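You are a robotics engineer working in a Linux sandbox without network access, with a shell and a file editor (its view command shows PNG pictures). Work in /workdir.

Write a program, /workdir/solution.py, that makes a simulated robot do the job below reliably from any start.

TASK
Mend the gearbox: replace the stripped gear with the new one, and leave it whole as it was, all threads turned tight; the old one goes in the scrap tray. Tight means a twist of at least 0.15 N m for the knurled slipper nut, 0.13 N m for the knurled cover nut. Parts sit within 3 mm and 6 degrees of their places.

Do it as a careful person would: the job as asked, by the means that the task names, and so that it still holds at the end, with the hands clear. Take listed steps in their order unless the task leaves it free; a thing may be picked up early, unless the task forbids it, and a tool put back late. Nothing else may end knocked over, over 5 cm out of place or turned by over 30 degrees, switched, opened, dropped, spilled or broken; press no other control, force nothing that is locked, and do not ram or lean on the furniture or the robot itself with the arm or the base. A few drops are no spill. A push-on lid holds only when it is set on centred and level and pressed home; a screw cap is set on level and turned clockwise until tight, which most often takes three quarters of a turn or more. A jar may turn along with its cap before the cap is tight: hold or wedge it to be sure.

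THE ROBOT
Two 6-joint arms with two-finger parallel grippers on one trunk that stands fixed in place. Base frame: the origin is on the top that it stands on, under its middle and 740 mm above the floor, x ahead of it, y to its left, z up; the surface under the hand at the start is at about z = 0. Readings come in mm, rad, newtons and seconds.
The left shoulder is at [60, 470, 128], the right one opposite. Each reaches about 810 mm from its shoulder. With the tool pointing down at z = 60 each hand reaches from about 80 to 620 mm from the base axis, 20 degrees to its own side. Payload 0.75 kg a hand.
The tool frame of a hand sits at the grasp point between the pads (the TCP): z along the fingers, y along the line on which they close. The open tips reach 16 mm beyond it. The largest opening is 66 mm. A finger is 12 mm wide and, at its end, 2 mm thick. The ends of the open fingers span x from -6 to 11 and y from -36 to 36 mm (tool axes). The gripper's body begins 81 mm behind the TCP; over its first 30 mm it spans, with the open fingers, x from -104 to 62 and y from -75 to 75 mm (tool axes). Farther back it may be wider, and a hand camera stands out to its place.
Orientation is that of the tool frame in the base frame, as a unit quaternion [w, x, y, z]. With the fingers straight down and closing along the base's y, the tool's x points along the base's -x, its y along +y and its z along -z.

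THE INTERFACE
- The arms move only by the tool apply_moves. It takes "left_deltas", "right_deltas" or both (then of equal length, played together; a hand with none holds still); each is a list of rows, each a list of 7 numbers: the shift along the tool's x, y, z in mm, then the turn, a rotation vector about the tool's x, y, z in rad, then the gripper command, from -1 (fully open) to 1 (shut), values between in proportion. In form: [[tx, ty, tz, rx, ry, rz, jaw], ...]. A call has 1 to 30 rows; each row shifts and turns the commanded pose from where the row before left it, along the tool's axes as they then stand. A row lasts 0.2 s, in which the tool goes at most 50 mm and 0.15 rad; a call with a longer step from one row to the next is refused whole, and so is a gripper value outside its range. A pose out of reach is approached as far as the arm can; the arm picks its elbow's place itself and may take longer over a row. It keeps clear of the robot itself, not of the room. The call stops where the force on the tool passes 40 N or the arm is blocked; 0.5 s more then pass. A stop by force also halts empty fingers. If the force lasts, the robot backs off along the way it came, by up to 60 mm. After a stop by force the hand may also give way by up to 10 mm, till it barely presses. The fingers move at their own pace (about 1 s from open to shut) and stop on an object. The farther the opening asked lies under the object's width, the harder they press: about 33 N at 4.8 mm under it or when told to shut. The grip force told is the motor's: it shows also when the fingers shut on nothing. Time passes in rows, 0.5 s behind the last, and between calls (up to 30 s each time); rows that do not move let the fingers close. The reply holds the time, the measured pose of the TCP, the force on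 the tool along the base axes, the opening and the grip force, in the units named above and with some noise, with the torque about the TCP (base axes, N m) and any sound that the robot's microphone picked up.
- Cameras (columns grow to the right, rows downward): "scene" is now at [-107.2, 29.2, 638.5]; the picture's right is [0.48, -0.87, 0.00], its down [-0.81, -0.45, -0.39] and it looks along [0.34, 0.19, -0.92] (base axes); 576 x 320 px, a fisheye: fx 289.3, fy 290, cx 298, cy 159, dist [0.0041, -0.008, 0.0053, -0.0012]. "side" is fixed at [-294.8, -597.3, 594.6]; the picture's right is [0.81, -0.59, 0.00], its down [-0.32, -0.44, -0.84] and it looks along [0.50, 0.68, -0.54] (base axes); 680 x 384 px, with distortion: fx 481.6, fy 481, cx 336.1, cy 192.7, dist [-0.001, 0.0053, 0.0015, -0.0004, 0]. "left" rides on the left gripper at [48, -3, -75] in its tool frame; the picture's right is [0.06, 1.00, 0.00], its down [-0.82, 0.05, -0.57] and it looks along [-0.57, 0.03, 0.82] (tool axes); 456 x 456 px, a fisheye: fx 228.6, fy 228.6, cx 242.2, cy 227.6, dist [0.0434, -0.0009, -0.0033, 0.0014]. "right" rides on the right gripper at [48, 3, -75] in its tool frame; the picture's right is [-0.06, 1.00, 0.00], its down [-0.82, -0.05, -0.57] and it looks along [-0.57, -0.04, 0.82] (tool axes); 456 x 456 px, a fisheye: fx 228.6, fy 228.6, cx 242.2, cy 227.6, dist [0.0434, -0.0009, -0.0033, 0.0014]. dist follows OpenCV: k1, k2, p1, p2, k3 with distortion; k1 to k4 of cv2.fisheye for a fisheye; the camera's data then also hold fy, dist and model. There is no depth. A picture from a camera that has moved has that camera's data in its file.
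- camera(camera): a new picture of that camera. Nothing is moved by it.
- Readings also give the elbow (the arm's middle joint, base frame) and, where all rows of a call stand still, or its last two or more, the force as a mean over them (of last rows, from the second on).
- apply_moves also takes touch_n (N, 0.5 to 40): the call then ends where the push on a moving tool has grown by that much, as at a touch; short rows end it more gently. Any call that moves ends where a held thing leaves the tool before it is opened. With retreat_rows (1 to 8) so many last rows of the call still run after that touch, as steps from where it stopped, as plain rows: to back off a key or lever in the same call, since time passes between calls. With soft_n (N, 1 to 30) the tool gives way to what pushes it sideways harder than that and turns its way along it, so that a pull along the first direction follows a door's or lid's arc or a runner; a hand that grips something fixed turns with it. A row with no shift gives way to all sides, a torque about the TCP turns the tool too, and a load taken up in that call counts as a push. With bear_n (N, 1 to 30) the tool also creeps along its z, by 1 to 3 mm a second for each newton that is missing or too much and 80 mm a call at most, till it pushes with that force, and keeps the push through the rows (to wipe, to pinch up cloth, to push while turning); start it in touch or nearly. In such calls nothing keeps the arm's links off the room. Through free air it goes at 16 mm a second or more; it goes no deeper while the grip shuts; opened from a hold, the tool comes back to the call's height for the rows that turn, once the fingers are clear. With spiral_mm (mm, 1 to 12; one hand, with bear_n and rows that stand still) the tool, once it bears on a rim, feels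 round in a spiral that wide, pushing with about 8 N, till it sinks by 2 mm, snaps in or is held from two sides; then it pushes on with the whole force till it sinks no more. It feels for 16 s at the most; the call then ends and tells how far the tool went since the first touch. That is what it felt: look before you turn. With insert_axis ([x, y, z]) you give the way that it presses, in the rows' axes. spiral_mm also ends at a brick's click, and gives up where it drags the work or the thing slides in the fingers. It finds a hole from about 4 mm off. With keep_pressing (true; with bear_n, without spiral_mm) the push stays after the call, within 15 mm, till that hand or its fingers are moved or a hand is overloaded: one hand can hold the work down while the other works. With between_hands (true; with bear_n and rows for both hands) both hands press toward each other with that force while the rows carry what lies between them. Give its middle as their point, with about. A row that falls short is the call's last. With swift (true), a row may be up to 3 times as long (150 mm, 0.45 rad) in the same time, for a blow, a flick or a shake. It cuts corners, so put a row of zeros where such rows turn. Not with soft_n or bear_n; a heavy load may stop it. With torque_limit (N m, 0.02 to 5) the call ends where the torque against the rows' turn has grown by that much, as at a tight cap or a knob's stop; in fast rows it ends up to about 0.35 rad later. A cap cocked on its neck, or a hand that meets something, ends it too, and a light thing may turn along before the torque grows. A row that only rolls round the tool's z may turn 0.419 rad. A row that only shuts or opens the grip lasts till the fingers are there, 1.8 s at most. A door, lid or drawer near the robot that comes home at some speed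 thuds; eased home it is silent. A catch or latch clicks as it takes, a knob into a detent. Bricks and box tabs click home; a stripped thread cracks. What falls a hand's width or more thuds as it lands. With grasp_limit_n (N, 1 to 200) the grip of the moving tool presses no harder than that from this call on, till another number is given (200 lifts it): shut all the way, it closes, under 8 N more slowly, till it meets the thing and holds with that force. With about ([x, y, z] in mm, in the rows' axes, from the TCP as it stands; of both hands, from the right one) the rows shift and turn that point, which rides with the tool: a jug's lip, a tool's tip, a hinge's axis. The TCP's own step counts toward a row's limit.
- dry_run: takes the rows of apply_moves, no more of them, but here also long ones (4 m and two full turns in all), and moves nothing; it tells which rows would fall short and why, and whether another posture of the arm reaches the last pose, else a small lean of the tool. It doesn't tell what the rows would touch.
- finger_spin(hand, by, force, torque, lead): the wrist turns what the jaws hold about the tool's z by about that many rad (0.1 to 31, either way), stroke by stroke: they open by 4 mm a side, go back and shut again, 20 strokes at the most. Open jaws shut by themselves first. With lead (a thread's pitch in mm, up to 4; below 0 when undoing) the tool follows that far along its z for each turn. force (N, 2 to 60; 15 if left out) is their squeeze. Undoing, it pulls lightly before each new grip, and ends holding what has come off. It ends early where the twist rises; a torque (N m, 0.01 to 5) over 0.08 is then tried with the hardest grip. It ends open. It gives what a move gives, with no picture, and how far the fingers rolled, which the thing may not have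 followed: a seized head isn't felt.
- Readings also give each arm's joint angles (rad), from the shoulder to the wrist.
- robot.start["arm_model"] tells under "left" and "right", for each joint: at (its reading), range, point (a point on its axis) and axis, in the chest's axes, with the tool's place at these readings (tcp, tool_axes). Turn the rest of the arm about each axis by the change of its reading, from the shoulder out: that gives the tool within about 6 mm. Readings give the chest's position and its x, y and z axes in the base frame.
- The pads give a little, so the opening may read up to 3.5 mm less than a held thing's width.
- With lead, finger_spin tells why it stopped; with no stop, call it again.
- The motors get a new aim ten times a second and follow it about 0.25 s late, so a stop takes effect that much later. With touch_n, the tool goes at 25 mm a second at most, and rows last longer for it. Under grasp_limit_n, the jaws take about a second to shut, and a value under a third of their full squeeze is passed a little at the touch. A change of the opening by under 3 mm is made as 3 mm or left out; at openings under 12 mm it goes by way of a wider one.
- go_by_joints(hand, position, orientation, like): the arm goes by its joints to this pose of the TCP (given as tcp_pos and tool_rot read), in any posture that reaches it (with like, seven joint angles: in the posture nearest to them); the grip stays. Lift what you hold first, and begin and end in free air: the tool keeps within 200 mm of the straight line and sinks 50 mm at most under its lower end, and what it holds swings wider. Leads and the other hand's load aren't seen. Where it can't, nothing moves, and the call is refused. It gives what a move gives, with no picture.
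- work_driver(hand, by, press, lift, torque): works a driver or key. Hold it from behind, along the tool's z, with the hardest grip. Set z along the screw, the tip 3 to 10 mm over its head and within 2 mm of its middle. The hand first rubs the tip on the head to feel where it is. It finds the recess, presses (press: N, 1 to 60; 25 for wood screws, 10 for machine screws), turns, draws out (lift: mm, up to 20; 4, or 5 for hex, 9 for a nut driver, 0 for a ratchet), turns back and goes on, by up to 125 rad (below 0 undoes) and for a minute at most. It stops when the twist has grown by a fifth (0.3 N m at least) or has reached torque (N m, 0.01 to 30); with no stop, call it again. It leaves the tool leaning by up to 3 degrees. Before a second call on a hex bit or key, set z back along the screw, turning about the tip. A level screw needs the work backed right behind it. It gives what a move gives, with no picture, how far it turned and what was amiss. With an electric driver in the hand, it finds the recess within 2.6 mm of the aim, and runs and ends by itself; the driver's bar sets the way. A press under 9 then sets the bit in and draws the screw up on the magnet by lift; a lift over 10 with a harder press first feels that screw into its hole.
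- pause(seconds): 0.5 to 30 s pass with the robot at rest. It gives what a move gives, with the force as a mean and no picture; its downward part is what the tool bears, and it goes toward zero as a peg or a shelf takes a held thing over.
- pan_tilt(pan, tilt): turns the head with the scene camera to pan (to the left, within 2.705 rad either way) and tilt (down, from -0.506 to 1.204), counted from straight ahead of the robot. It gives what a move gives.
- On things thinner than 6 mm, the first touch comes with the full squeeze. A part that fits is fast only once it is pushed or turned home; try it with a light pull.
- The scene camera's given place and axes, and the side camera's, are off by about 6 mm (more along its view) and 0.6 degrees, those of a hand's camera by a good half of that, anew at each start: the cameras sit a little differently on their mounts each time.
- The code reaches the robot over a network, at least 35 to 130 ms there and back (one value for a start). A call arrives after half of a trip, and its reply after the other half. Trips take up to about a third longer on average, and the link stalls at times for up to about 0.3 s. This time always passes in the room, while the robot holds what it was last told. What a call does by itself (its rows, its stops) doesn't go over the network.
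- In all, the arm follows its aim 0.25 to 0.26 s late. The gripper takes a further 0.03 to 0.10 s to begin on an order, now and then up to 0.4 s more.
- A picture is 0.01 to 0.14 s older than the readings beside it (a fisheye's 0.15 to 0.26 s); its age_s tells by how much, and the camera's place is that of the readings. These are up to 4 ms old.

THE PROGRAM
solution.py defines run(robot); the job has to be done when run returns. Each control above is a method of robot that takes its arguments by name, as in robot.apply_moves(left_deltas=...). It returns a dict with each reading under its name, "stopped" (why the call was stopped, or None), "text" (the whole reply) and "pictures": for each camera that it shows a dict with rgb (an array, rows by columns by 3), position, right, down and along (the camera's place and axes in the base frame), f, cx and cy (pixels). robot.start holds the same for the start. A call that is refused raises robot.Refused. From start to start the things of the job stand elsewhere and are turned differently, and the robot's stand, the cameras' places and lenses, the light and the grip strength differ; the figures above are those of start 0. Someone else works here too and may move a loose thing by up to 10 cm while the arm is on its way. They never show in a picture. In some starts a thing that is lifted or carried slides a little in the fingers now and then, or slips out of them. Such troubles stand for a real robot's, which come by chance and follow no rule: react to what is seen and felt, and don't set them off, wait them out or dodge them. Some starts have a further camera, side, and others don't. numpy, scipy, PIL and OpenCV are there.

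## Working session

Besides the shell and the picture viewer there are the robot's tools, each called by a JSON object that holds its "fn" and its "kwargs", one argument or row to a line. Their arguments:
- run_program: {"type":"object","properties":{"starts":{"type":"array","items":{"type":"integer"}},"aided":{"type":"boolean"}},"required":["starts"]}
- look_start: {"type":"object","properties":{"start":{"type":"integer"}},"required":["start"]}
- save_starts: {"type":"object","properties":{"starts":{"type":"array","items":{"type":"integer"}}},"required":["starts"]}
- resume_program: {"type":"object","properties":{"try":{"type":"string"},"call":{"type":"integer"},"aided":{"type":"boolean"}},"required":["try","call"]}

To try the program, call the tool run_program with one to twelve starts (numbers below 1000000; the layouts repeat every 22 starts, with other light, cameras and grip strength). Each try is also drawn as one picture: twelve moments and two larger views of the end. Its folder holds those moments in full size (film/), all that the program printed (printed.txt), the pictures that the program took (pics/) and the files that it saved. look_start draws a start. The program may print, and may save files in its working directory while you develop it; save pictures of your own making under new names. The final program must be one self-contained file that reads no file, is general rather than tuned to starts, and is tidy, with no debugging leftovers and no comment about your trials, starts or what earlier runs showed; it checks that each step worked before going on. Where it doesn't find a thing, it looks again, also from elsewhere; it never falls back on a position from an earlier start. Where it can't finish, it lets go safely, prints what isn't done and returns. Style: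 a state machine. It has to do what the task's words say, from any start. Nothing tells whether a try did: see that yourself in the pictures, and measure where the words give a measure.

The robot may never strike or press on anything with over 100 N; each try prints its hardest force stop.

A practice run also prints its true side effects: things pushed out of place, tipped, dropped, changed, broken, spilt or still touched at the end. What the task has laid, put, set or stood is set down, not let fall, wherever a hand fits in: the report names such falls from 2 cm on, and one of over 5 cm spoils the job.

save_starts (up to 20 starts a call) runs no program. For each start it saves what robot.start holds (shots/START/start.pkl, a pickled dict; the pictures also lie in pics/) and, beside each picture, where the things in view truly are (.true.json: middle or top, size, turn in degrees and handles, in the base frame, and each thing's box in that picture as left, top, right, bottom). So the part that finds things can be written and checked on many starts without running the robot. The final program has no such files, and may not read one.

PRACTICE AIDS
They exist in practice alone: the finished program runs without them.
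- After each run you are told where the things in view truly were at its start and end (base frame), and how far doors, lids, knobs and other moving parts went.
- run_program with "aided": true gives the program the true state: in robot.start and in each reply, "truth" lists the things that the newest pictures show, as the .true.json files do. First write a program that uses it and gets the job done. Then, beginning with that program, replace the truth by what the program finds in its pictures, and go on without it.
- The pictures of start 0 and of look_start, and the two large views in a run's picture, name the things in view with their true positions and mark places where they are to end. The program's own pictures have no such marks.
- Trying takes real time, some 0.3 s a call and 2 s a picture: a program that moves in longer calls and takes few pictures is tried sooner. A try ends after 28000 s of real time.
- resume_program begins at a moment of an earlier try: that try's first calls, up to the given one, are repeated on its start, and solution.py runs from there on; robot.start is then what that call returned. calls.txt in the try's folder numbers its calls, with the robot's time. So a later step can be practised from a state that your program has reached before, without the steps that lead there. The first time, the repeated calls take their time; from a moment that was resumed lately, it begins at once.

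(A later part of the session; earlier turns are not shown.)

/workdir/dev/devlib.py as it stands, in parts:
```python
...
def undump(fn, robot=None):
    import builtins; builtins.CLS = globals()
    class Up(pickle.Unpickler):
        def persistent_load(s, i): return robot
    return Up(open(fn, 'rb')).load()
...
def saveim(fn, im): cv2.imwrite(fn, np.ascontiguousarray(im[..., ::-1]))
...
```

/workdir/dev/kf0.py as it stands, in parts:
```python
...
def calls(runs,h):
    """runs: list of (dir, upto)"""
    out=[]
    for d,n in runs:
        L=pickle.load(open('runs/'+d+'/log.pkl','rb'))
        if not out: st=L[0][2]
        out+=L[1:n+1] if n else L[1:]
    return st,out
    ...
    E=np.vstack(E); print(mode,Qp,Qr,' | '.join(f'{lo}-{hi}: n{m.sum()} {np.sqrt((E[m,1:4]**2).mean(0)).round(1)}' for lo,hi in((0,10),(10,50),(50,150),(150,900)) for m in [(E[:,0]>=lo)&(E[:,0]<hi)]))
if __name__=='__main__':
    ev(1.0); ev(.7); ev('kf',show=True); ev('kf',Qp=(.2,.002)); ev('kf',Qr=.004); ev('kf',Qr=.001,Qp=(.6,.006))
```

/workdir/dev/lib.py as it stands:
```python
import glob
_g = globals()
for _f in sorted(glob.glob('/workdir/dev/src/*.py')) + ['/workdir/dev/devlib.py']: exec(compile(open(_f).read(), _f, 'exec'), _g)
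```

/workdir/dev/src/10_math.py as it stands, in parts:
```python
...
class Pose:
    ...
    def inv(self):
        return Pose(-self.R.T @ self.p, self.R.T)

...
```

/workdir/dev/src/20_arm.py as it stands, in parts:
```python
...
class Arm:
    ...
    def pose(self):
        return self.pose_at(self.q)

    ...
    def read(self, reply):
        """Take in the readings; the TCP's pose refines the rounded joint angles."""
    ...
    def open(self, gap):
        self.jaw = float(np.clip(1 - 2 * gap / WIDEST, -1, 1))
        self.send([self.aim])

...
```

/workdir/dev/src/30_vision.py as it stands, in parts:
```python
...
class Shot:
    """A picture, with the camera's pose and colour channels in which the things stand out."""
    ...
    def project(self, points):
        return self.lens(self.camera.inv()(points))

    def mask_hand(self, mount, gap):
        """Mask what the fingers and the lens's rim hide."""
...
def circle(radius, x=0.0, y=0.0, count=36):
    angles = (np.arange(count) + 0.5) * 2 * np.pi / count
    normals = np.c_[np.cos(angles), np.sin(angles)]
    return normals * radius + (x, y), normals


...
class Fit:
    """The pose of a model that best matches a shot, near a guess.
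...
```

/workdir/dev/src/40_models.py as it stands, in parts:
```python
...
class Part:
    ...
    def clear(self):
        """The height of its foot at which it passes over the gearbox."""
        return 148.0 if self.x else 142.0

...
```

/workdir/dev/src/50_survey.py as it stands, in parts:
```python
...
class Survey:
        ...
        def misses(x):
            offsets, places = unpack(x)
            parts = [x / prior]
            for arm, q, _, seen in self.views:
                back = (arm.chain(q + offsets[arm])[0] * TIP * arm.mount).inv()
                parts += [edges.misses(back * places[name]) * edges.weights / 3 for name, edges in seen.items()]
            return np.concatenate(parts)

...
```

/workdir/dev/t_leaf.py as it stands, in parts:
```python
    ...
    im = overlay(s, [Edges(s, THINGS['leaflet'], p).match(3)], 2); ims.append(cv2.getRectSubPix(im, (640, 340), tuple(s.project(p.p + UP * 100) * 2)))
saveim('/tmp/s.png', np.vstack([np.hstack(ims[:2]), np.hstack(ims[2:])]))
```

```bash
cd /workdir/runs; for d in 032_*; do echo $d $(stat -c %y $d/ck/0000_survey.pkl | cut -c12-19) $(stat -c %y $d/calls.pkl | cut -c12-19) $(stat -c %y $d/film.png | cut -c12-19) $(ls $d/pics/*.png | wc -l); done; for f in 032_start21/ck/0{0,1,2}*; do echo -n "$(stat -c %y $f | cut -c12-19) $(basename $f .pkl); "; done; echo; cd 032_start21;  cut -c1-130 log.txt | sed -n '231,$p' | grep -v tint | awk '/== put_on cover t/{c++} c<3'
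```

```text
032_start0 12:55:32 13:48:32 00:00:00 185
032_start13 12:55:30 13:35:01 00:00:00 125
032_start21 12:55:28 13:51:49 00:00:00 165
12:55:28 0000_survey; 12:57:48 0045_find; 12:58:00 0049_unscrew; 13:08:42 0146_set_down; 13:09:11 0154_take_off; 13:09:47 0165_set_down; 13:10:14 0173_unscrew; 13:19:50 0267_set_down; 13:20:22 0276_take_off; 13:20:44 0286_set_down; 13:21:03 0294_take_off; 
 452     held 45/46 [-0.4 -0.5 0.3] [-0.3 -0.0 -0.3] tilt 0.5 gap 39.2 foot 22.2  T[276, 335] y-53 t0 z[22.0, 26.0]
 452     grip left [0.0 0.0 0.0] onward False
 452 == put_on friction disc t=979
 454     held 44/46 [-0.3 -0.0 0.4] [-0.7 -0.1 0.1] tilt 1.9 gap 39.2 foot 136.7  T[206, 11] y-69 t1 z[137.0, 142.0]
 454     box 73/85 [-0.0 0.2 -0.1] z-0.0 T[208, 11] y-50 t0
 456     held 45/46 [-0.1 0.0 0.3] [-0.8 -0.0 0.5] tilt 0.8 gap 39.2 foot 138.2  T[210, 11] y-69 t0 z[139.0, 143.0]
 456     box 75/89 [0.1 -0.2 -0.0] z-0.0 T[208, 11] y-50 t0
 459     press 7.0 -> 8.3 foot 125.6 off [0.2 -0.4] [-0.7, 1.9, -1.5]
 460     press 7.0 -> 6.0 foot 119.6 off [0.5 -0.9] [2.3, -7.0, 2.3]
 463     press 7.0 -> 4.7 foot 85.9 off [0.0 -0.1] [-2.1, 2.4, -0.6]
 464     press 2.9 -> 0.1 foot 85.8 off [0.2 -0.4] [-2.5, 7.3, -1.3]
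 467     box 76/110 76/110 [0.0 -0.1 0.0] z-0.3 T[208, 11] y-50 t0
 467     rise 30/31 15/31 15/36 12/35 -2.0 T[210, 9] y-69 t0 z[86.0, 90.0]
 467 == pick_up pressure plate t=1004
 470     loose 49/67 [-0.2 -0.1 0.0] [305.6 279.1 0.0] T[308, 279] y-117 t0 z[0.0, 11.0]
 472     loose 49/62 [0.3 -0.1 0.0] [305.9 279.1 0.0] T[308, 279] y-117 t0 z[0.0, 11.0]
 477     grasp miss [-0.5 0.2 -0.1 0.1 0.1 -0.0] gap 18.8 32.0
 479     held 40/48 [-0.2 -0.5 0.2] [-1.2 0.1 6.1] tilt 0.9 gap 18.8 foot 20.8  T[308, 280] y-117 t0 z[20.0, 32.0]
 479     grip left [0.0 0.0 0.0] onward False
 479 == put_on pressure plate t=1023
 481     held 41/48 [0.0 -0.2 0.2] [-1.1 -0.1 6.3] tilt 1.5 gap 18.4 foot 137.6  T[212, 11] y-60 t1 z[137.0, 149.0]
 481     box 80/94 [-0.1 0.4 0.2] z-0.0 T[208, 11] y-50 t0
 483     held 39/48 [0.1 0.1 0.2] [-1.0 -0.0 6.4] tilt 0.4 gap 18.4 foot 138.4  T[212, 8] y-60 t0 z[138.0, 150.0]
 483     box 82/94 [0.2 0.0 0.0] z-0.1 T[208, 11] y-50 t0
 485     press 7.0 -> 7.0 foot 127.0 off [-0.6 0.6] [-1.9, 4.6, -2.8]
 486     press 7.0 -> 4.2 foot 122.8 off [-0.8 0.4] [-0.3, 1.0, -0.9]
 490     press 4.9 -> 1.8 foot 90.2 off [-0.8 0.2] [-0.8, 0.4, 0.4]
 491     press 3.2 -> -0.0 foot 90.2 off [-1.0 0.3] [-1.7, 6.5, -3.9]
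 494     box 77/103 [-0.1 -0.3 0.0] z-0.1 T[208, 11] y-50 t0
 494     rise 35/43 35/43 16/40 10/39 -0.6 T[209, 9] y-60 t0 z[90.0, 101.0]
 494 == pick_up spring t=1048
 497     loose 24/42 [-0.4 0.3 0.0] [261.9 254.7 0.0] T[264, 255] y-17 t0 z[0.0, 13.0]
 499     loose 29/42 [0.0 -0.5 0.0] [261.9 254.3 0.0] T[264, 255] y-17 t0 z[0.0, 13.0]
 504     grasp miss [1.0 0.0 -0.8 -0.2 -0.3 -0.4] gap 13.6 32.2
 506     held 25/29 [-0.1 0.3 0.0] [-0.2 -0.0 3.3] tilt 0.5 gap 13.6 foot 22.6  T[263, 255] y-17 t0 z[23.0, 36.0]
 506     grip left [0.0 0.0 0.0] onward False
 506 == put_on spring t=1066
 508     held 22/29 [-0.2 -0.3 0.1] [-0.4 -0.3 3.3] tilt 1.5 gap 13.6 foot 140.2  T[207, 9] y-49 t1 z[140.0, 153.0]
 508     box 79/100 [-0.1 0.2 -0.3] z-0.1 T[208, 11] y-50 t0
 510     held 22/30 [0.2 -0.1 0.0] [-0.2 -0.5 3.4] tilt 0.4 gap 13.6 foot 138.2  T[211, 9] y-49 t1 z[138.0, 151.0]
 510     box 81/104 [-0.1 -0.2 0.0] z-0.1 T[208, 11] y-50 t0
 513     press 7.0 -> 7.1 foot 127.3 off [-0.3 0.6] [-1.3, 4.7, -2.5]
 514     press 7.0 -> 5.4 foot 121.9 off [-0.3 0.5] [1.3, -2.3, 0.7]
 517     press 5.9 -> 2.7 foot 101.3 off [-0.9 -0.2] [1.2, -6.4, 8.3]
 518     press 3.3 -> -0.3 foot 101.6 off [-0.8 0.5] [-2.5, 6.1, -2.9]
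 521     box 73/101 [-0.0 0.0 -0.0] z-0.1 T[208, 11] y-50 t0
 521     rise 18/24 10/23 11/24 9/22 None T[210, 9] y-49 t0 z[101.0, 114.0]
 521 == pick_up collar t=1090
 524     loose 46/46 [0.1 0.2 0.0] [276.3 209.1 0.0] T[277, 209] y-83 t0 z[0.0, 7.0]
 526     loose 44/46 [-0.8 -0.4 0.0] [275.5 208.7 0.0] T[277, 209] y-83 t0 z[0.0, 7.0]
 529     grasp miss [-0.3 2.0 -2.0 0.3 0.1 0.2] gap 18.8 31.5
 531     held 25/36 [0.2 -0.0 -0.0] [-2.8 -0.1 -0.5] tilt 0.6 gap 18.8 foot 19.7  T[276, 209] y-83 t0 z[20.0, 27.0]
 531     grip left [0.0 0.0 0.0] onward False
 531 == put_on collar t=1106
 533     held 22/33 [-0.2 -0.2 -0.1] [-3.0 -0.3 -0.6] tilt 0.7 gap 18.4 foot 135.9  T[211, 8] y-66 t1 z[135.0, 143.0]
 533     box 78/100 [0.2 0.1 0.1] z-0.1 T[208, 11] y-50 t0
 535     held 25/33 [0.2 0.2 -0.1] [-2.8 -0.1 -0.7] tilt 1.2 gap 18.4 foot 138.5  T[210, 8] y-66 t0 z[138.0, 145.0]
 535     box 78/100 [0.1 0.2 0.2] z-0.1 T[208, 11] y-50 t0
 537     press 7.0 -> 3.7 foot 129.3 off [-0.2 -0.2] [2.7, -7.5, 2.0]
 538     press 7.0 -> 5.7 foot 123.5 off [-1.0 -0.3] [0.5, 0.3, -1.5]
 540     press 6.6 -> 2.2 foot 115.4 off [-1.1 0.3] [-1.5, 7.4, -3.2]
 541     press 4.4 -> -0.3 foot 115.7 off [-1.1 0.4] [-1.6, 3.2, -2.4]
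 544     box 73/106 73/106 [-0.3 -0.3 -0.1] z-0.1 T[208, 11] y-50 t0
 544     rise 14/23 14/28 9/29 16/46 None T[210, 9] y-65 t0 z[114.0, 121.0]
 544 == pick_up slipper nut t=1126
 547     loose 46/46 [-0.3 0.2 0.0] [166.3 141.2 0.0] T[167, 144] y91 t0 z[0.0, 11.0]
 549     loose 46/46 [0.2 -0.2 0.0] [166.5 141.1 0.0] T[167, 144] y91 t0 z[0.0, 11.0]
 553     grasp miss [0.0 -0.1 -0.5 0.0 -0.0 0.5] gap 21.2 31.9
 555     held 35/36 [-0.2 -0.0 -0.1] [-2.5 -0.0 2.4] tilt 0.3 gap 21.2 foot 21.6  T[168, 144] y91 t0 z[21.0, 33.0]
 555     grip left [131.6 0.0 5.4] onward False
 555 == put_on slipper nut t=1142
 558     held 33/36 [0.1 0.1 -0.0] [-2.4 0.0 2.4] tilt 0.5 gap 21.2 foot 141.6  T[210, 10] y-114 t0 z[142.0, 153.0]
 558     box 64/74 [-0.6 1.4 0.1] z-0.1 T[208, 11] y-50 t0
 560     held 30/36 [0.1 0.0 -0.1] [-2.3 0.0 2.3] tilt 0.5 gap 21.2 foot 136.8  T[210, 10] y-114 t0 z[137.0, 148.0]
 560     box 61/72 [-0.2 -0.1 -0.1] z-0.1 T[208, 11] y-50 t0
 562     press 7.0 -> 4.5 foot 130.0 off [0.4 -0.4] [2.6, -8.0, 2.2]
 563     press 4.2 -> 1.0 foot 129.1 off [0.2 -0.1] [-0.1, 2.3, -2.9]
 565     turn -5.40 rise 6.80 twist 0.03 gap 21.2 grip 31.6 [1.7, -8.0, 1.5] 
 565 == screw_on slipper nut t=1167
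 569     box 56/71 [0.2 0.3 -0.0] z-0.1 T[208, 11] y-49 t0
 574     grasp miss [0.3 0.5 -0.2 0.1 0.0 0.1] gap 22.0 17.1
 576     turn -5.40 rise 5.73 twist 0.05 gap 21.6 grip 16.4 [0.2, 0.9, -1.6] 
 580     box 57/71 [-0.0 0.2 0.0] z-0.1 T[208, 11] y-49 t0
 582     grasp miss [0.2 -0.6 0.3 -0.2 0.0 -0.2] gap 22.0 17.4
 584     turn -5.40 rise 4.65 twist 0.07 gap 21.6 grip 18.8 [0.0, 2.0, -9.5] 
 588     box 55/71 [0.0 0.1 0.1] z-0.1 T[208, 12] y-49 t0
 592     grasp miss [0.4 -0.3 0.6 -0.0 -0.1 -0.2] gap 22.0 17.5
 594     turn -5.40 rise 3.58 twist 0.02 gap 21.6 grip 18.6 [1.2, -4.9, 0.5] 
 598     box 55/69 [0.1 -0.2 0.0] z-0.1 T[208, 12] y-49 t0
 602     grasp miss [0.2 -0.1 0.9 0.2 0.0 0.2] gap 22.0 17.5
 604     turn -5.40 rise 2.50 twist -0.03 gap 21.6 grip 19.1 [1.1, -5.8, 0.7] 
 608     box 57/68 [0.0 -0.2 0.0] z-0.1 T[208, 12] y-49 t0
 610     grasp miss [0.0 0.6 -1.1 0.2 0.0 -0.1] gap 22.0 17.8
 612     turn -5.40 rise 1.43 twist 0.00 gap 22.0 grip 16.7 [1.7, -4.0, -0.1] 
 616     box 53/69 [0.0 0.3 -0.0] z-0.1 T[208, 12] y-49 t0
 619     grasp miss [0.2 -0.5 0.4 -0.0 -0.0 -0.2] gap 22.0 18.7
 621     turn -5.41 rise 0.35 twist 0.02 gap 22.0 grip 19.1 [0.6, -3.1, 0.0] 
 625     box 53/68 [-0.2 0.3 -0.0] z-0.1 T[208, 12] y-49 t0
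 627     grasp miss [0.4 -0.8 1.1 -0.2 0.1 0.1] gap 21.6 17.0
 629     turn -5.40 rise 0.00 twist 0.02 gap 21.6 grip 18.5 [2.2, -10.6, 1.9] 
 633     box 54/67 [0.1 0.2 0.1] z-0.1 T[208, 12] y-49 t0
 637     grasp miss [0.7 0.5 -0.6 0.0 -0.2 0.0] gap 21.6 18.2
 638   !! 638 apply_moves stopped in row 19 (left hand): the torque grew by the amount asked; the commanded pose is now the measur
 638     turn -2.31 rise 0.00 twist -0.11 gap 21.6 grip 18.4 [0.3, -3.8, 2.8] stall
 641     box 52/69 [0.0 -0.1 -0.1] z-0.1 T[208, 12] y-49 t0
 644     grasp miss [0.3 -0.3 0.0 -0.2 -0.1 0.1] gap 21.6 31.9
 645     turn -0.10 rise 0.00 twist 0.10 gap 21.6 grip 31.7 [-0.6, 2.8, 0.4] 
 646     turn -0.10 rise 0.00 twist 0.12 gap 21.6 grip 32.0 [-1.5, 3.0, 0.3] 
 647     turn -0.10 rise 0.00 twist 0.08 gap 21.6 grip 32.0 [-0.1, -2.2, 0.4] 
 648     turn -0.10 rise 0.00 twist 0.06 gap 21.2 grip 32.6 [0.5, -1.4, 1.2] 
 649     turn -0.09 rise 0.00 twist 0.15 gap 21.2 grip 31.9 [0.8, -4.8, 1.9] 
 650     turn -0.09 rise 0.00 twist 0.20 gap 21.2 grip 32.5 [-1.2, 1.3, -0.9] 
 651     turn -0.08 rise 0.00 twist 0.22 gap 21.2 grip 32.1 [1.0, -8.2, 6.0] 
 652     turn -0.08 rise 0.00 twist 0.23 gap 21.6 grip 31.5 [-1.1, 3.4, 0.1] 
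 653     turn -0.08 rise 0.00 twist 0.26 gap 21.6 grip 31.9 [-0.2, -1.4, 0.6] 
 654     turn -0.08 rise 0.00 twist 0.23 gap 21.6 grip 32.0 [-0.2, -0.6, 0.3] 
 655     turn -0.09 rise 0.00 twist 0.18 gap 21.6 grip 32.2 [-2.8, 6.3, 0.5] 
 656     turn -0.09 rise 0.00 twist 0.19 gap 21.6 grip 31.9 [-1.2, 2.3, 0.6] 
 657     turn -0.10 rise 0.00 twist 0.06 gap 21.2 grip 32.2 [1.0, -4.5, 2.0] 
 658     turn -0.09 rise 0.00 twist 0.22 gap 21.2 grip 32.1 [-2.7, 0.9, 0.0] 
 658     tighten 0.243
 661     box 86/98 [1.0 -0.7 0.3] z-0.2 T[208, 12] y-49 t0
 661     rise 39/46 36/46 13/46 11/46 -0.4 T[210, 10] y176 t0 z[121.0, 132.0]
 661 == pick_up cover t=1429
 664     loose 50/64 [0.2 -0.3 0.6] [276.0 98.9 0.0] T[278, 117] y83 t0 z[0.0, 72.0]
 666     loose 42/53 [-0.0 -0.3 -0.7] [276.0 98.5 0.0] T[278, 117] y83 t0 z[0.0, 72.0]
 668     grasp miss [0.6 -1.3 -0.4 -0.1 -0.0 -0.1] gap 32.0 31.9
 670     held 42/51 [-0.2 -0.9 0.1] [-0.5 0.4 51.7] tilt 0.8 gap 32.0 foot 21.1  T[277, 117] y83 t0 z[21.0, 93.0]
 670     grip left [-90.0 0.0 0.0] onward False
 670 == put_on cover t=1442
 672     held 23/52 [0.0 0.0 0.0] [-0.5 0.4 51.7] tilt 1.0 gap 32.0 foot 142.7 ASKEW T[223, -3] y-49 t1 z[142.0, 216.0]
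 672     box 71/74 [-1.1 -0.8 -0.4] z0.0 T[208, 12] y-49 t0
 672   TROUBLE it sits askew in the fingers
 672 == recover cover t=1448
 674 == set_down cover t=1451
 676     held 43/51 [-0.1 0.1 0.1] [-0.6 0.5 51.8] tilt 1.0 gap 32.0 foot 24.7 ASKEW T[279, 116] y86 t0 z[25.0, 97.0]
 678     press 6.0 -> 7.0 foot 0.5 off [64.9 90.7] [-1.8, 3.4, -2.8]
 679     press 6.0 -> 0.5 foot 0.1 off [65.3 89.9] [-2.3, 5.3, 4.9]
 682     loose 43/59 [0.2 -0.8 0.8] [276.4 98.0 0.0] T[277, 117] y86 t0 z[0.0, 72.0]
 682 == pick_up cover t=1467
 685     loose 52/63 [-0.1 0.4 0.1] [276.3 98.3 0.0] T[277, 117] y86 t0 z[0.0, 72.0]
 687     loose 40/53 [-0.1 -0.2 -0.7] [276.2 98.1 0.0] T[277, 117] y86 t0 z[0.0, 72.0]
 689     grasp miss [-0.4 0.8 -0.7 0.1 0.2 -0.0] gap 32.0 31.6
 691     held 42/50 [-0.1 1.0 0.1] [-1.7 0.2 51.4] tilt 0.8 gap 32.0 foot 19.6  T[277, 119] y86 t0 z[19.0, 92.0]
 691     grip left [-90.0 0.0 0.0] onward False
 691 == put_on cover t=1480
 693     held 17/50 [0.0 0.0 0.0] [-1.7 0.2 51.4] tilt 0.9 gap 32.0 foot 141.6 ASKEW T[222, -6] y-49 t1 z[141.0, 214.0]
 693     box 75/81 [-0.2 0.1 -0.0] z0.0 T[208, 12] y-49 t0
 693   TROUBLE it sits askew in the fingers
 693 == recover cover t=1486
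 695 == set_down cover t=1489
 697     held 44/50 [0.0 0.1 0.1] [-1.7 0.3 51.5] tilt 0.8 gap 32.0 foot 26.8 ASKEW T[277, 119] y86 t0 z[27.0, 99.0]
 699     press 6.0 -> 3.7 foot -0.1 off [66.9 88.2] [4.8, -7.1, 4.4]
 700     press 6.0 -> -0.1 foot -0.0 off [67.0 88.1] [0.6, -0.5, 5.2]
 703     loose 43/58 [-0.1 0.0 0.3] [277.5 97.2 0.0] T[278, 116] y86 t0 z[0.0, 72.0]
 703 == pick_up cover t=1505
 706     loose 52/63 [0.2 -0.1 0.4] [277.6 97.0 0.0] T[278, 116] y86 t0 z[0.0, 72.0]
 708     loose 43/53 [-0.4 0.2 -0.4] [277.3 97.2 0.0] T[278, 116] y86 t0 z[0.0, 72.0]
 712     grasp miss [-0.2 0.1 -0.2 0.1 -0.0 -0.0] gap 32.0 31.9
 714     held 40/50 [-0.7 0.4 0.1] [-1.9 0.2 52.0] tilt 0.8 gap 32.0 foot 20.3  T[278, 117] y86 t0 z[20.0, 93.0]
 714     grip left [-90.0 0.0 0.0] onward False
```

```bash
cd /workdir/runs/032_start0; cut -c1-140 log.txt | grep -v "tint\|view" | awk '/== /{p=0} /survey|unscrew cover|stripped gear|put_on pressure|pick_up pressure|find|recover|look_round|pick_up spring|set_down spring|set_down pressure/{p=1} p' | cut -c1-200 | head -210
```

```text
   0 == survey None t=0
  45     refine 0.43 ['[0.6 0.3 -0.2 -1.7 0.3 -0.1]', '[-1.0 -0.9 1.0 3.9 -0.7 -2.0]']
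  45     refine 0.43 ['[0.6 0.3 -0.2 -1.7 0.3 -0.1]', '[-1.0 -0.9 1.0 3.9 -0.7 -2.0]']
  45     gearbox [-1.1 1.4 0.3]
  45     board [-0.3 0.9 -179.8]
  45     tray [0.3 1.1 -180.0]
  45     leaflet [-0.2 0.3 -0.4]
  45 == find new gear t=92
  49 == unscrew cover nut t=103
  52     box 44/64 45/65 [-0.8 -0.2 -0.3] z0.0 T[175, 26] y-102 t
  54     ! sight_gearbox the gearbox is not where it was [(19, 52), (21, 53)]
  54   TROUBLE the gearbox is not where it was
  54     grip left [-16.8 -9.0 1.7] onward True
  54 == recover cover nut t=114
  56 == look_round cover nut t=118
  60 == unscrew cover nut t=127
  64     box 49/67 [-0.3 -0.1 0.2] z-0.0 T[175, 26] y-102 t
  66     box 25/54 21/52 [0.8 0.7 -0.9] z-0.0 T[175, 26] y-102 t
  71     grasp miss [0.9 0.2 -0.6 0.2 -0.3 -0.0] gap 18.4 33.0
  72     turn 1.50 rise 0.24 twist -0.06 gap 18.4 grip 33.1 [0.1, -4.9, 0.0] 
  75     box 28/51 28/51 [0.1 0.2 -0.5] z-0.0 T[174, 26] y-102 t
  81     grasp miss [-0.2 0.3 -1.6 0.1 0.1 0.0] gap 18.4 32.7
  82     turn 1.50 rise 0.48 twist 0.02 gap 18.4 grip 32.9 [2.2, -8.8, -0.1] 
  85     box 26/51 26/51 [0.0 0.5 0.2] z-0.0 T[174, 26] y-102 t
  87     grasp miss [0.6 -0.6 -0.3 -0.2 -0.0 0.0] gap 18.6 33.0
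  88     turn 1.50 rise 0.72 twist 0.01 gap 18.4 grip 32.7 [0.8, -5.7, -0.2] 
  91     ! sight_gearbox the gearbox is not where it was [(21, 51), (22, 51)]
  91   TROUBLE the gearbox is not where it was
  91     grip left [-22.4 -9.0 1.5] onward True
  91 == recover cover nut t=186
  93 == look_round cover nut t=190
  97 == unscrew cover nut t=199
 101     box 54/63 [-0.9 -3.3 1.0] z-0.1 T[174, 26] y-102 t
 103     box 28/38 [0.3 -0.6 -0.3] z-0.0 T[174, 26] y-102 t
 105     grasp miss [1.7 0.3 1.2 0.1 -0.2 -0.0] gap 18.9 32.5
 106     turn 1.30 rise 0.92 twist 0.00 gap 18.9 grip 33.2 [2.5, 6.3, 0.4] 
 109     ! sight_gearbox the gearbox is not where it was [(14, 20)]
 109   TROUBLE the gearbox is not where it was
 109     grip right [117.3 9.0 1.3] onward True
 109 == recover cover nut t=225
 111 == look_round cover nut t=230
 114 == unscrew cover nut t=235
 117     box 42/49 [0.0 2.0 0.3] z0.0 T[174, 26] y-102 t
 119     box 41/52 [0.2 0.5 0.1] z0.0 T[174, 26] y-102 t
 121     grasp miss [0.0 -0.4 -0.3 0.1 -0.1 -0.1] gap 18.4 33.0
 122     turn 1.70 rise 1.19 twist -0.01 gap 18.4 grip 32.9 [1.3, 1.3, 4.8] 
 125     box 35/52 34/52 [0.6 -0.4 -0.0] z-0.0 T[174, 26] y-102 t
 127     grasp miss [-0.8 0.1 -0.1 -0.1 0.2 0.0] gap 18.6 33.2
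 128     turn 1.70 rise 1.46 twist 0.00 gap 18.4 grip 33.4 [-0.2, 1.3, -1.1] 
 131     box 36/51 [-0.1 0.3 -0.0] z-0.0 T[174, 26] y-102 t
 133     grasp miss [-0.6 0.1 -0.3 -0.0 0.1 0.1] gap 19.1 18.5
 134     turn 1.70 rise 1.73 twist 0.05 gap 18.6 grip 19.4 [-0.2, -2.0, -2.1] 
 137     box 36/52 37/52 [-0.1 -0.1 -0.0] z-0.0 T[174, 26] y-102 t
 140     grasp miss [-0.7 0.5 -0.9 -0.2 0.2 0.0] gap 18.9 19.4
 141     turn 1.70 rise 2.00 twist -0.04 gap 18.6 grip 18.5 [-3.8, -8.7, -1.0] 
 144     box 40/52 [-0.1 -0.2 0.0] z-0.0 T[174, 26] y-102 t
 146     grasp miss [-0.4 0.3 -0.5 -0.2 -0.0 0.2] gap 18.9 18.4
 147     turn 1.70 rise 2.28 twist -0.03 gap 18.6 grip 17.5 [-1.5, 0.2, 0.5] 
 150     box 38/51 [0.2 0.2 0.1] z-0.0 T[174, 26] y-102 t
 152     grasp miss [-0.3 -0.5 0.4 -0.1 -0.1 -0.3] gap 19.1 17.6
 153     turn 1.69 rise 2.55 twist 0.01 gap 18.6 grip 19.3 [0.3, -0.4, -0.8] 
 156     box 37/51 [0.3 0.6 -0.1] z-0.0 T[174, 26] y-102 t
 162     grasp miss [-1.2 0.0 -1.0 0.0 0.4 -0.2] gap 18.9 18.1
 163     turn 1.70 rise 2.82 twist 0.02 gap 18.9 grip 17.7 [-2.6, -4.5, 0.4] 
 166     box 39/53 [-0.1 -0.6 0.1] z-0.0 T[174, 26] y-102 t
 168     grasp miss [-0.5 -0.0 -0.7 -0.1 0.1 0.2] gap 18.9 17.9
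 169     turn 1.70 rise 3.09 twist -0.00 gap 18.9 grip 17.0 [0.1, 2.0, 0.1] 
 172     box 39/52 [-0.5 0.1 -0.1] z-0.0 T[174, 26] y-102 t
 175     grasp miss [0.1 -0.5 -0.7 -0.1 0.1 -0.2] gap 19.1 18.1
 176     turn 1.70 rise 3.36 twist 0.02 gap 18.6 grip 19.7 [0.2, 1.6, 0.2] 
 177     press -7.0 -> -0.0  [1.0, 3.6, -6.2]
 180     box 37/52 [0.5 -0.0 -0.0] z-0.0 T[174, 26] y-102 t
 182     grasp miss [-0.8 0.6 -0.4 -0.0 -0.1 0.2] gap 18.9 18.2
 183     turn 1.70 rise 3.63 twist 0.01 gap 18.6 grip 17.8 [0.3, 5.3, 0.6] 
 184     press -7.0 -> -0.1  [2.6, 12.8, -2.1]
 187     box 40/53 [-0.0 0.0 0.1] z-0.0 T[174, 26] y-102 t
 189     grasp miss [-1.0 0.9 -0.2 0.1 -0.0 -0.0] gap 18.9 18.0
 190     turn 1.70 rise 3.90 twist 0.03 gap 18.6 grip 19.9 [-0.4, -0.2, -1.0] 
 191     press -7.0 -> -0.1  [3.2, 14.5, 0.9]
 194     box 39/53 [-0.3 0.1 0.1] z-0.0 T[174, 26] y-102 t
 196     grasp miss [-0.2 -0.4 0.5 0.1 -0.1 -0.0] gap 18.9 18.5
 197     turn 1.70 rise 4.17 twist 0.01 gap 18.6 grip 19.0 [2.5, 7.6, 0.7] 
 198     press -7.0 -> 0.1  [2.9, 12.4, 1.5]
 201     box 38/52 [0.0 -0.2 0.0] z-0.0 T[174, 26] y-102 t
 203     grasp miss [-0.4 -0.0 -0.1 -0.1 -0.0 0.1] gap 18.9 18.2
 204     turn 1.70 rise 4.44 twist -0.00 gap 18.6 grip 17.4 [1.2, 4.7, -0.5] 
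 205     press -7.0 -> -0.0  [2.3, 12.0, -1.6]
 208     box 40/53 [0.3 -0.0 -0.2] z-0.0 T[174, 26] y-102 t
 210     grasp miss [-0.3 -0.2 0.6 -0.1 -0.1 -0.0] gap 19.1 17.6
 211     turn 1.70 rise 4.71 twist 0.01 gap 18.6 grip 19.3 [-1.6, -7.6, -0.2] 
 212     press -7.0 -> -0.0  [2.0, 11.5, -0.4]
 215     box 39/52 [-0.2 -0.1 0.1] z-0.0 T[174, 26] y-102 t
 218     grasp miss [-0.5 0.2 0.7 -0.1 0.1 0.1] gap 18.9 17.8
 219     turn 1.70 rise 4.98 twist -0.04 gap 18.9 grip 17.9 [1.1, 7.9, 5.2] 
 220     press -7.0 -> -0.2  [0.6, 5.0, -7.6]
 223     box 40/51 [0.0 0.1 -0.1] z-0.0 T[174, 26] y-102 t
 225     grasp miss [-0.7 0.5 0.5 0.1 0.1 0.2] gap 18.9 18.0
 226     turn 1.70 rise 5.25 twist 0.00 gap 18.6 grip 19.9 [0.9, 4.3, 1.1] 
 227     press -7.0 -> 0.1  [3.3, 14.1, -2.0]
 230     box 40/52 [0.2 0.1 -0.0] z-0.0 T[174, 26] y-102 t
 233     grasp miss [-0.6 0.1 -0.4 0.0 0.2 -0.1] gap 19.1 17.4
 234     turn 1.70 rise 5.52 twist -0.04 gap 18.6 grip 19.2 [-0.5, 0.1, -0.3] 
 235     press -7.0 -> 0.1  [-0.4, 7.9, -6.7]
 238     box 38/52 [0.0 -0.1 0.1] z-0.0 T[174, 26] y-102 t
 240     grasp miss [-0.5 -0.6 -0.4 -0.0 0.1 0.2] gap 19.1 17.6
 241     turn 1.70 rise 5.79 twist 0.04 gap 18.9 grip 17.2 [-0.7, -2.5, -0.5] 
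 242     press -7.0 -> -0.1  [0.4, -0.9, -9.1]
 245     box 37/52 [-0.2 0.0 -0.0] z-0.0 T[174, 26] y-102 t
 250     grasp miss [-0.7 0.4 -0.6 -0.1 0.1 0.1] gap 19.1 18.0
 251     turn 1.70 rise 6.06 twist 0.02 gap 18.6 grip 19.3 [-0.4, -1.5, 0.1] 
 252     press -7.0 -> 0.0  [2.1, 11.0, -4.3]
 255     box 42/53 [-0.0 0.2 -0.0] z-0.0 T[174, 26] y-102 t
 257     grasp miss [-0.8 0.1 -0.9 -0.0 -0.1 -0.0] gap 19.1 17.4
 258     turn 1.69 rise 6.33 twist -0.02 gap 18.6 grip 19.0 [1.2, 7.2, 0.4] 
 259     press -7.0 -> -0.1  [3.3, 11.7, -4.3]
 262     box 36/53 36/53 [-0.0 -0.0 0.0] z-0.0 T[174, 26] y-102 t
 264     grasp miss [0.0 -0.8 1.1 -0.2 0.0 0.1] gap 18.9 17.8
 265     turn 1.70 rise 6.50 twist 0.03 gap 18.6 grip 17.6 [1.0, 5.8, 1.9] 
 266     press -7.0 -> -5.0  [2.4, 8.7, 0.9]
 269     held 35/36 [0.4 0.1 -0.1] [-0.7 0.1 4.6] tilt 1.3 gap 18.4 foot 146.9  T[162, -33] y-39 t0 z[145.0, 158.0]
 269     grip right [316.9 -9.0 1.7] onward True
 450 == set_down spring t=900
 453     held 14/27 [-0.3 -0.3 -0.0] [0.3 -0.2 3.1] tilt 0.5 gap 13.3 foot 24.9  T[251, 138] y88 t1 z[25.0, 38.0]
 455     press 6.0 -> 5.8 foot 2.1 off [77.3 116.2] [0.6, -0.5, -0.5]
 456     press 6.0 -> 2.3 foot -0.2 off [77.2 116.7] [-2.2, 4.4, 3.0]
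 459     loose 29/42 [-0.4 -0.1 0.0] [249.3 141.1 0.0] T[250, 139] y88 t0 z[0.0, 13.0]
 469 == set_down pressure plate t=938
 471     held 46/49 [0.0 0.1 -0.0] [-0.9 0.1 6.7] tilt 0.7 gap 18.4 foot 24.4  T[223, 349] y-52 t1 z[24.0, 35.0]
 473     press 6.0 -> 4.6 foot 1.2 off [46.8 325.5] [0.2, -1.4, 0.3]
 474     press 6.0 -> 1.9 foot -0.7 off [46.4 325.7] [-2.6, 2.4, 14.6]
 477     loose 57/67 [-0.1 -0.2 0.0] [218.7 349.7 0.0] T[219, 349] y-51 t0 z[0.0, 11.0]
 496 == take_off stripped gear t=990
 501     box 96/104 [-1.7 1.1 -0.7] z-0.2 T[174, 26] y-102 t
 503     box 62/80 [-0.2 -0.7 -0.4] z-0.2 T[174, 26] y-102 t
 509     grasp miss [0.8 -0.3 2.0 -0.0 -0.2 -0.2] gap 54.5 32.6
 511     held 33/50 [-0.2 0.2 0.0] [-0.5 -0.3 5.8] tilt 1.4 gap 54.5 foot 143.0  T[174, 24] y-103 t0 z[142.0, 154.0]
 511     grip right [-60.0 -9.0 0.0] onward False
 511 == set_down stripped gear t=1021
 513     held 30/50 [0.0 0.2 0.1] [-0.5 -0.1 5.9] tilt 1.8 gap 54.5 foot 65.8  T[102, -225] y-143 t1 z[68.0, 81.0]
 513     ! sight_tray the tray is not where it was [(14, 18)]
 513   TROUBLE the tray is not where it was
 513 == recover stripped gear t=1025
 515 == look_round stripped gear t=1031
 518 == set_down stripped gear t=1038
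 520     held 31/50 [-0.1 0.0 0.1] [-0.6 -0.1 6.0] tilt 2.8 gap 54.5 foot 62.9  T[105, -228] y-143 t0 z[66.0, 78.0]
 520     tray 20/20 [-0.3 -0.2 -0.3]
 523     press 6.0 -> 6.2 foot 5.0 off [-72.6 -254.1] [-0.1, 0.3, 0.9]
 524     press 6.0 -> 3.6 foot 1.4 off [-73.7 -255.1] [-0.5, -1.7, 4.3]
 525     press 6.0 -> 1.3 foot 0.1 off [-73.9 -254.3] [-0.6, -4.0, 17.0]
 528     ! sight_loose it is not where it was [(29, 58)]
 528   TROUBLE it is not where it was
 528 == recover stripped gear t=1062
 530 == find stripped gear t=1069
 549   TROUBLE it is nowhere to be seen
 549 == recover stripped gear t=1110
 551 == look_round stripped gear t=1113
 554 == find stripped gear t=1120
 631 == pick_up pressure plate t=1257
 634     loose 58/68 [0.0 -0.1 0.0] [218.7 349.6 0.0] T[219, 349] y-51 t0 z[0.0, 11.0]
 636     loose 53/63 [0.0 0.2 0.0] [218.8 349.8 0.0] T[219, 349] y-51 t0 z[0.0, 11.0]
 638     grasp miss [-0.1 -0.4 0.4 -0.1 0.1 -0.1] gap 18.4 32.4
 640     held 45/49 [-0.2 -0.3 -0.0] [-1.1 0.1 6.3] tilt 0.9 gap 18.4 foot 22.1  T[219, 348] y-52 t0 z[22.0, 33.0]
 640     grip left [15.0 0.0 0.0] onward False
 640 == put_on pressure plate t=1271
 642     held 42/50 [-0.1 -0.1 -0.0] [-1.1 0.0 6.3] tilt 2.0 gap 18.4 foot 136.3  T[171, 25] y-101 t2 z[136.0, 148.0]
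 642     box 75/90 [0.1 0.2 0.2] z-0.1 T[174, 26] y-102 t
 644     held 40/48 [0.1 -0.0 -0.1] [-1.0 -0.0 6.2] tilt 1.0 gap 18.4 foot 139.3  T[173, 24] y-101 t0 z[139.0, 151.0]
 644     box 80/91 [0.4 -0.2 0.1] z-0.1 T[174, 26] y-102 t
 647     press 7.0 -> 5.0 foot 128.9 off [-0.2 -0.4] [-1.0, 7.7, -3.0]
 648     press 7.0 -> 7.0 foot 121.8 off [-0.4 -0.2] [-0.4, 3.8, -2.0]
 651   TROUBLE it sticks on the shaft
 651 == recover pressure plate t=1291
 653 == set_down pressure plate t=1295
 655     held 44/50 [0.1 0.2 0.1] [-0.9 0.1 6.2] tilt 1.5 gap 18.4 foot 25.1 ASKEW T[223, 343] y-51 t1 z[24.0, 37.0]
 657     press 6.0 -> 4.6 foot -0.2 off [45.3 327.9] [-3.3, 1.9, 5.2]
 658     press 6.0 -> 1.8 foot -2.1 off [45.4 327.8] [-4.3, 2.7, 16.0]
 661     loose 54/64 [1.0 0.8 0.0] [219.7 352.9 0.0] T[220, 352] y-51 t0 z[0.0, 11.0]
 661 == pick_up pressure plate t=1310
 664     loose 56/68 [-0.2 0.0 0.0] [219.6 352.9 0.0] T[220, 352] y-51 t0 z[0.0, 11.0]
 666     loose 54/64 [0.2 0.2 0.0] [219.8 353.0 0.0] T[220, 352] y-51 t0 z[0.0, 11.0]
 668     grasp miss [0.7 -0.1 0.5 -0.0 0.0 -0.1] gap 18.4 33.2
 669   !! 669 apply_moves stopped in row 7 (left hand): the held thing left the tool; the commanded pose is now the measured one ['stopped i
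 669   TROUBLE stopped in row 7 (left hand): the held thing left the tool; the commanded pose is now the measured one
 669     grip left [15.0 0.0 0.0] onward False
 669 == recover pressure plate t=1323
 672 == find pressure plate t=1332
 675 == pick_up pressure plate t=1335
 678     loose 56/67 [0.6 0.5 0.0] [217.0 353.5 0.0] T[218, 352] y-51 t0 z[0.0, 11.0]
 680     loose 54/62 [0.2 0.3 0.0] [217.2 353.7 0.0] T[218, 352] y-51 t0 z[0.0, 11.0]
 683     grasp miss [0.1 -0.5 0.1 0.0 0.1 0.3] gap 18.4 33.0
 685     held 46/48 [-0.2 -0.3 -0.0] [-0.9 0.0 6.0] tilt 0.8 gap 18.4 foot 20.8  T[216, 353] y-52 t0 z[21.0, 32.0]
 685     grip left [15.0 0.0 0.0] onward False
 685 == put_on pressure plate t=1350
 687     held 31/48 [0.7 0.0 0.5] [-0.2 0.1 6.6] tilt 2.5 gap 18.4 foot 135.3  T[170, 27] y-102 t1 z[133.0, 145.0]
 687     box 74/91 [-0.5 0.0 -0.3] z-0.1 T[174, 26] y-102 t
 689     held 33/48 [-0.2 -0.1 0.4] [-0.3 -0.0 7.0] tilt 0.8 gap 18.4 foot 137.4  T[173, 23] y-102 t1 z[135.0, 147.0]
 689     box 80/91 [0.0 -0.1 0.2] z-0.1 T[174, 26] y-102 t
 692     press 7.0 -> 6.0 foot 128.2 off [0.2 0.3] [2.7, -6.8, 2.9]
 693     press 7.0 -> 5.8 foot 122.3 off [-0.3 1.7] [-2.1, 3.1, -3.0]
 697     press 7.0 -> 3.0 foot 91.8 off [-0.2 1.8] [0.7, -4.8, 4.0]
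 698     press 4.8 -> 0.0 foot 91.8 off [-0.2 1.9] [0.9, -5.5, 3.9]
 701     box 76/101 [-0.2 0.1 -0.6] z-0.2 T[174, 26] y-102 t
 701     rise 39/46 32/43 13/38 9/37 -0.5 T[173, 24] y-102 t0 z[90.0, 101.0]
 701 == pick_up spring t=1376
 705     ! sight_loose it is not where it was [(21, 42)]
 705   TROUBLE it is not where it was
 705     grip left [15.0 0.0 0.0] onward False
 705 == recover spring t=1386
 707 == find spring t=1393
 726   TROUBLE it is nowhere to be seen
```

```bash
cd /workdir/dev; cat > fv.py <<'E'
"""load(run) -> fits with shots"""
exec(open('/workdir/dev/lib.py').read())
import json, sys
from PIL import Image
_shots = {}
def shot_of(run, f):
    key = (run, f['n'])
    if key not in _shots:
        base = glob.glob(f"/workdir/runs/{run}/pics/*{f['n']:03d}_{f['side']}.png")
        base = [b for b in base if int(os.path.basename(b).split('_')[0]) == f['n']][0]
        j = json.load(open(base[:-4] + '.json')); j['rgb'] = np.array(Image.open(base).convert('RGB'))
        s = Shot(j); s.camera = f['camera']; s.mask_hand(f['mount'], f['gap']); s.n = f['n']
        if len(_shots) > 60: _shots.clear()
        _shots[key] = s
    return _shots[key]
def load(run): return undump(f'/workdir/runs/{run}/fits.pkl')
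def crop(shot, fit, size=None, out=330, label=''):
    e = fit.edges; lo, hi = e.pixels.min(0) - 14, e.pixels.max(0) + 14; c = (lo + hi) / 2; r = size or (hi - lo).max() / 2
    sc = out / (2 * r); M = np.array([[sc, 0, (r - c[0]) * sc], [0, sc, (r - c[1]) * sc]])
    im = cv2.warpAffine(shot.rgb, M, (out, out), flags=cv2.INTER_CUBIC)
    px = shot.project(fit.pose(e.points)); ok = (np.abs(e.misses(shot.camera.inv() * fit.pose)) < .9) & (e.weights > .3)
    for u, g in zip(px, ok): cv2.circle(im, tuple(((u - c + r) * sc * 16).astype(int)), 20, (0, 255, 0) if g else (255, 0, 255), -1, cv2.LINE_AA, 4)
    cv2.putText(im, f'{label} {fit.good}/{fit.count}', (3, 12), 0, .42, (255, 255, 0), 1, cv2.LINE_AA)
    return im
def grid(ims, cols=4, fn='/tmp/s.png'):
    ims = ims + [ims[0] * 0] * (-len(ims) % cols); saveim(fn, np.vstack([np.hstack(ims[i:i + cols]) for i in range(0, len(ims), cols)]))
def refit(run, f, model=None): return Fit(shot_of(run, f), model or f['model'], f['guess'], f['spread'], f['others'], f['reaches'])
if __name__ == '__main__':
    ims = []
    for a in sys.argv[1:]:
        run, ns = a.split(':'); F = load(run)
        for n in ns.split(','):
            n, _, k = n.partition('.'); f = [f for f in F if f['n'] == int(n)][int(k or 0)]
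            ims.append(crop(shot_of(run, f), refit(run, f), label=f"{run[4:]} {n} {f['tag']}"))
    grid(ims)
E
python fv.py 032_start21:165,672,363,373,390,441.2,521.1,544.2 032_start0:54,109,513.1,528,705,453,687,91
```

```text
Traceback (most recent call last):
  File "/workdir/dev/fv.py", line 34, in <module>
    ims.append(crop(shot_of(run, f), refit(run, f), label=f"{run[4:]} {n} {f['tag']}"))
                    ~~~~~~~^^^^^^^^
  File "/workdir/dev/fv.py", line 10, in shot_of
    base = [b for b in base if int(os.path.basename(b).split('_')[0]) == f['n']][0]
           ~~~~~~~~~~~~~~~~~~~~~~~~~~~~~~~~~~~~~~~~~~~~~~~~~~~~~~~~~~~~~~~~~~~~~^^^
IndexError: list index out of range
```

View /tmp/s.png

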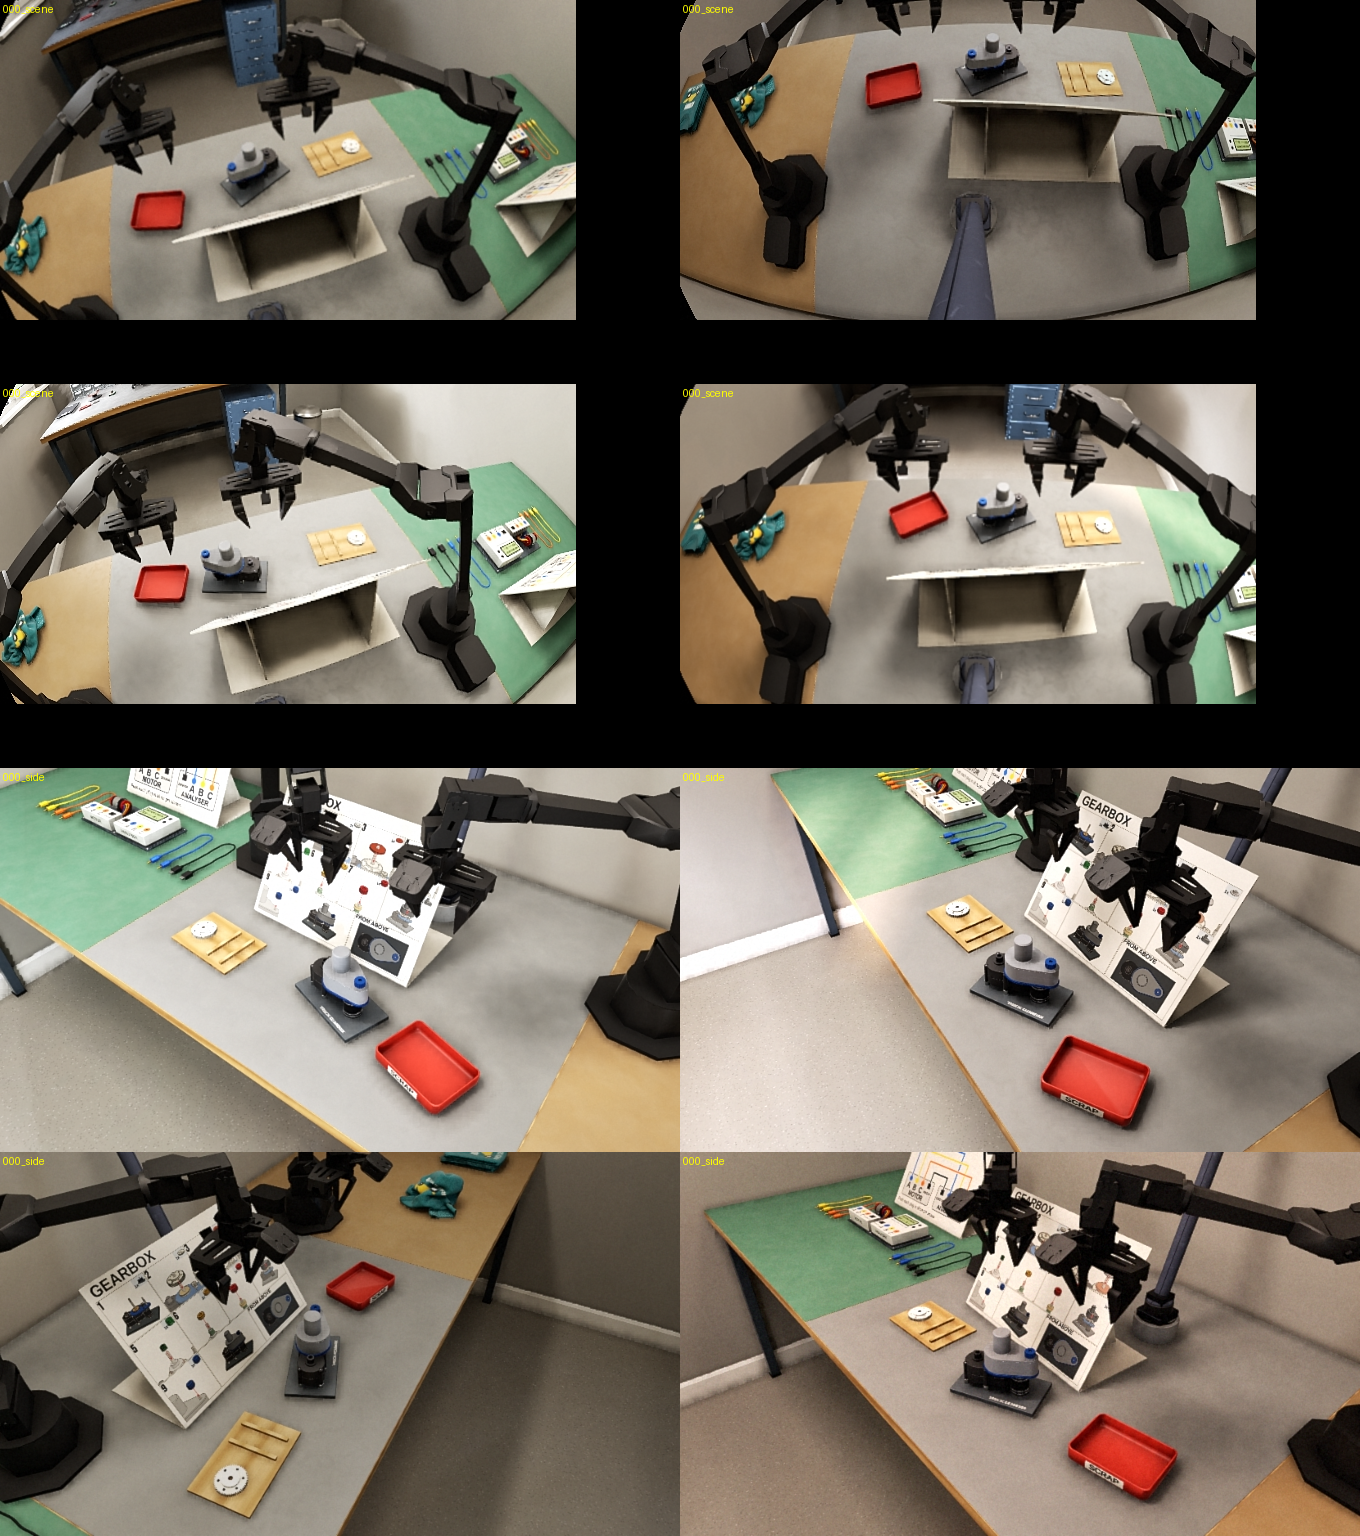

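```bash
cd /workdir/dev; ls ../runs/032_start21/pics/*.png | xargs -n1 basename | head -24 | tr '\n' ' '; python - <<'E'
import pickle
c=pickle.load(open('/workdir/runs/032_start21/calls.pkl','rb')); print([(i+1,k['camera'][0]) for i,(n,k,r) in enumerate(c) if n=='camera'][:24], sum(n=='camera' for n,k,r in c))
E
```

```text
000_left.png 000_right.png 000_scene.png 000_side.png 005_scene.png 007_left.png 010_left.png 012_left.png 015_left.png 017_left.png 020_left.png 022_left.png 025_left.png 028_left.png 030_left.png 034_right.png 036_right.png 039_right.png 041_right.png 044_right.png 047_right.png 049_right.png 052_right.png 055_right.png [(4, 's'), (6, 'l'), (8, 'l'), (10, 'l'), (12, 'l'), (14, 'l'), (16, 'l'), (18, 'l'), (20, 'l'), (22, 'l'), (24, 'l'), (27, 'r'), (29, 'r'), (31, 'r'), (33, 'r'), (35, 'r'), (37, 'r'), (39, 'r'), (41, 'r'), (43, 'r'), (45, 'r'), (49, 'l'), (52, 'l'), (54, 'l')] 161xargs: basename: terminated by signal 13
```

```bash
cd /workdir/dev; python - <<'E'
s=open('fv.py').read()
a=s.index("        base = glob"); b=s.index("        j = json")
s=s[:a]+"        base = pics(run)[f['n']]\n"+s[b:]
s=s.replace("def shot_of","""_pics = {}
def pics(run):
    if run not in _pics:
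        c = pickle.load(open(f'/workdir/runs/{run}/calls.pkl', 'rb')); n0 = int(open(f'/workdir/runs/{run}/log.txt').read().split()[0])
        fs = sorted(glob.glob(f'/workdir/runs/{run}/pics/*.png'), key=lambda b: int(os.path.basename(b).split('_')[0]))
        ns = [n0 + i + 1 for i, (n, k, r) in enumerate(c) if n == 'camera']; _pics[run] = dict(zip(ns[::-1], fs[::-1]))
    return _pics[run]
def shot_of""")
open('fv.py','w').write(s)
E
rm /tmp/s.png; python fv.py 032_start21:165,672,363,373,390,441.2,521.1,544.2 032_start0:54,109,513.1,528,705,453,687,91
```

```text
(no output)
```

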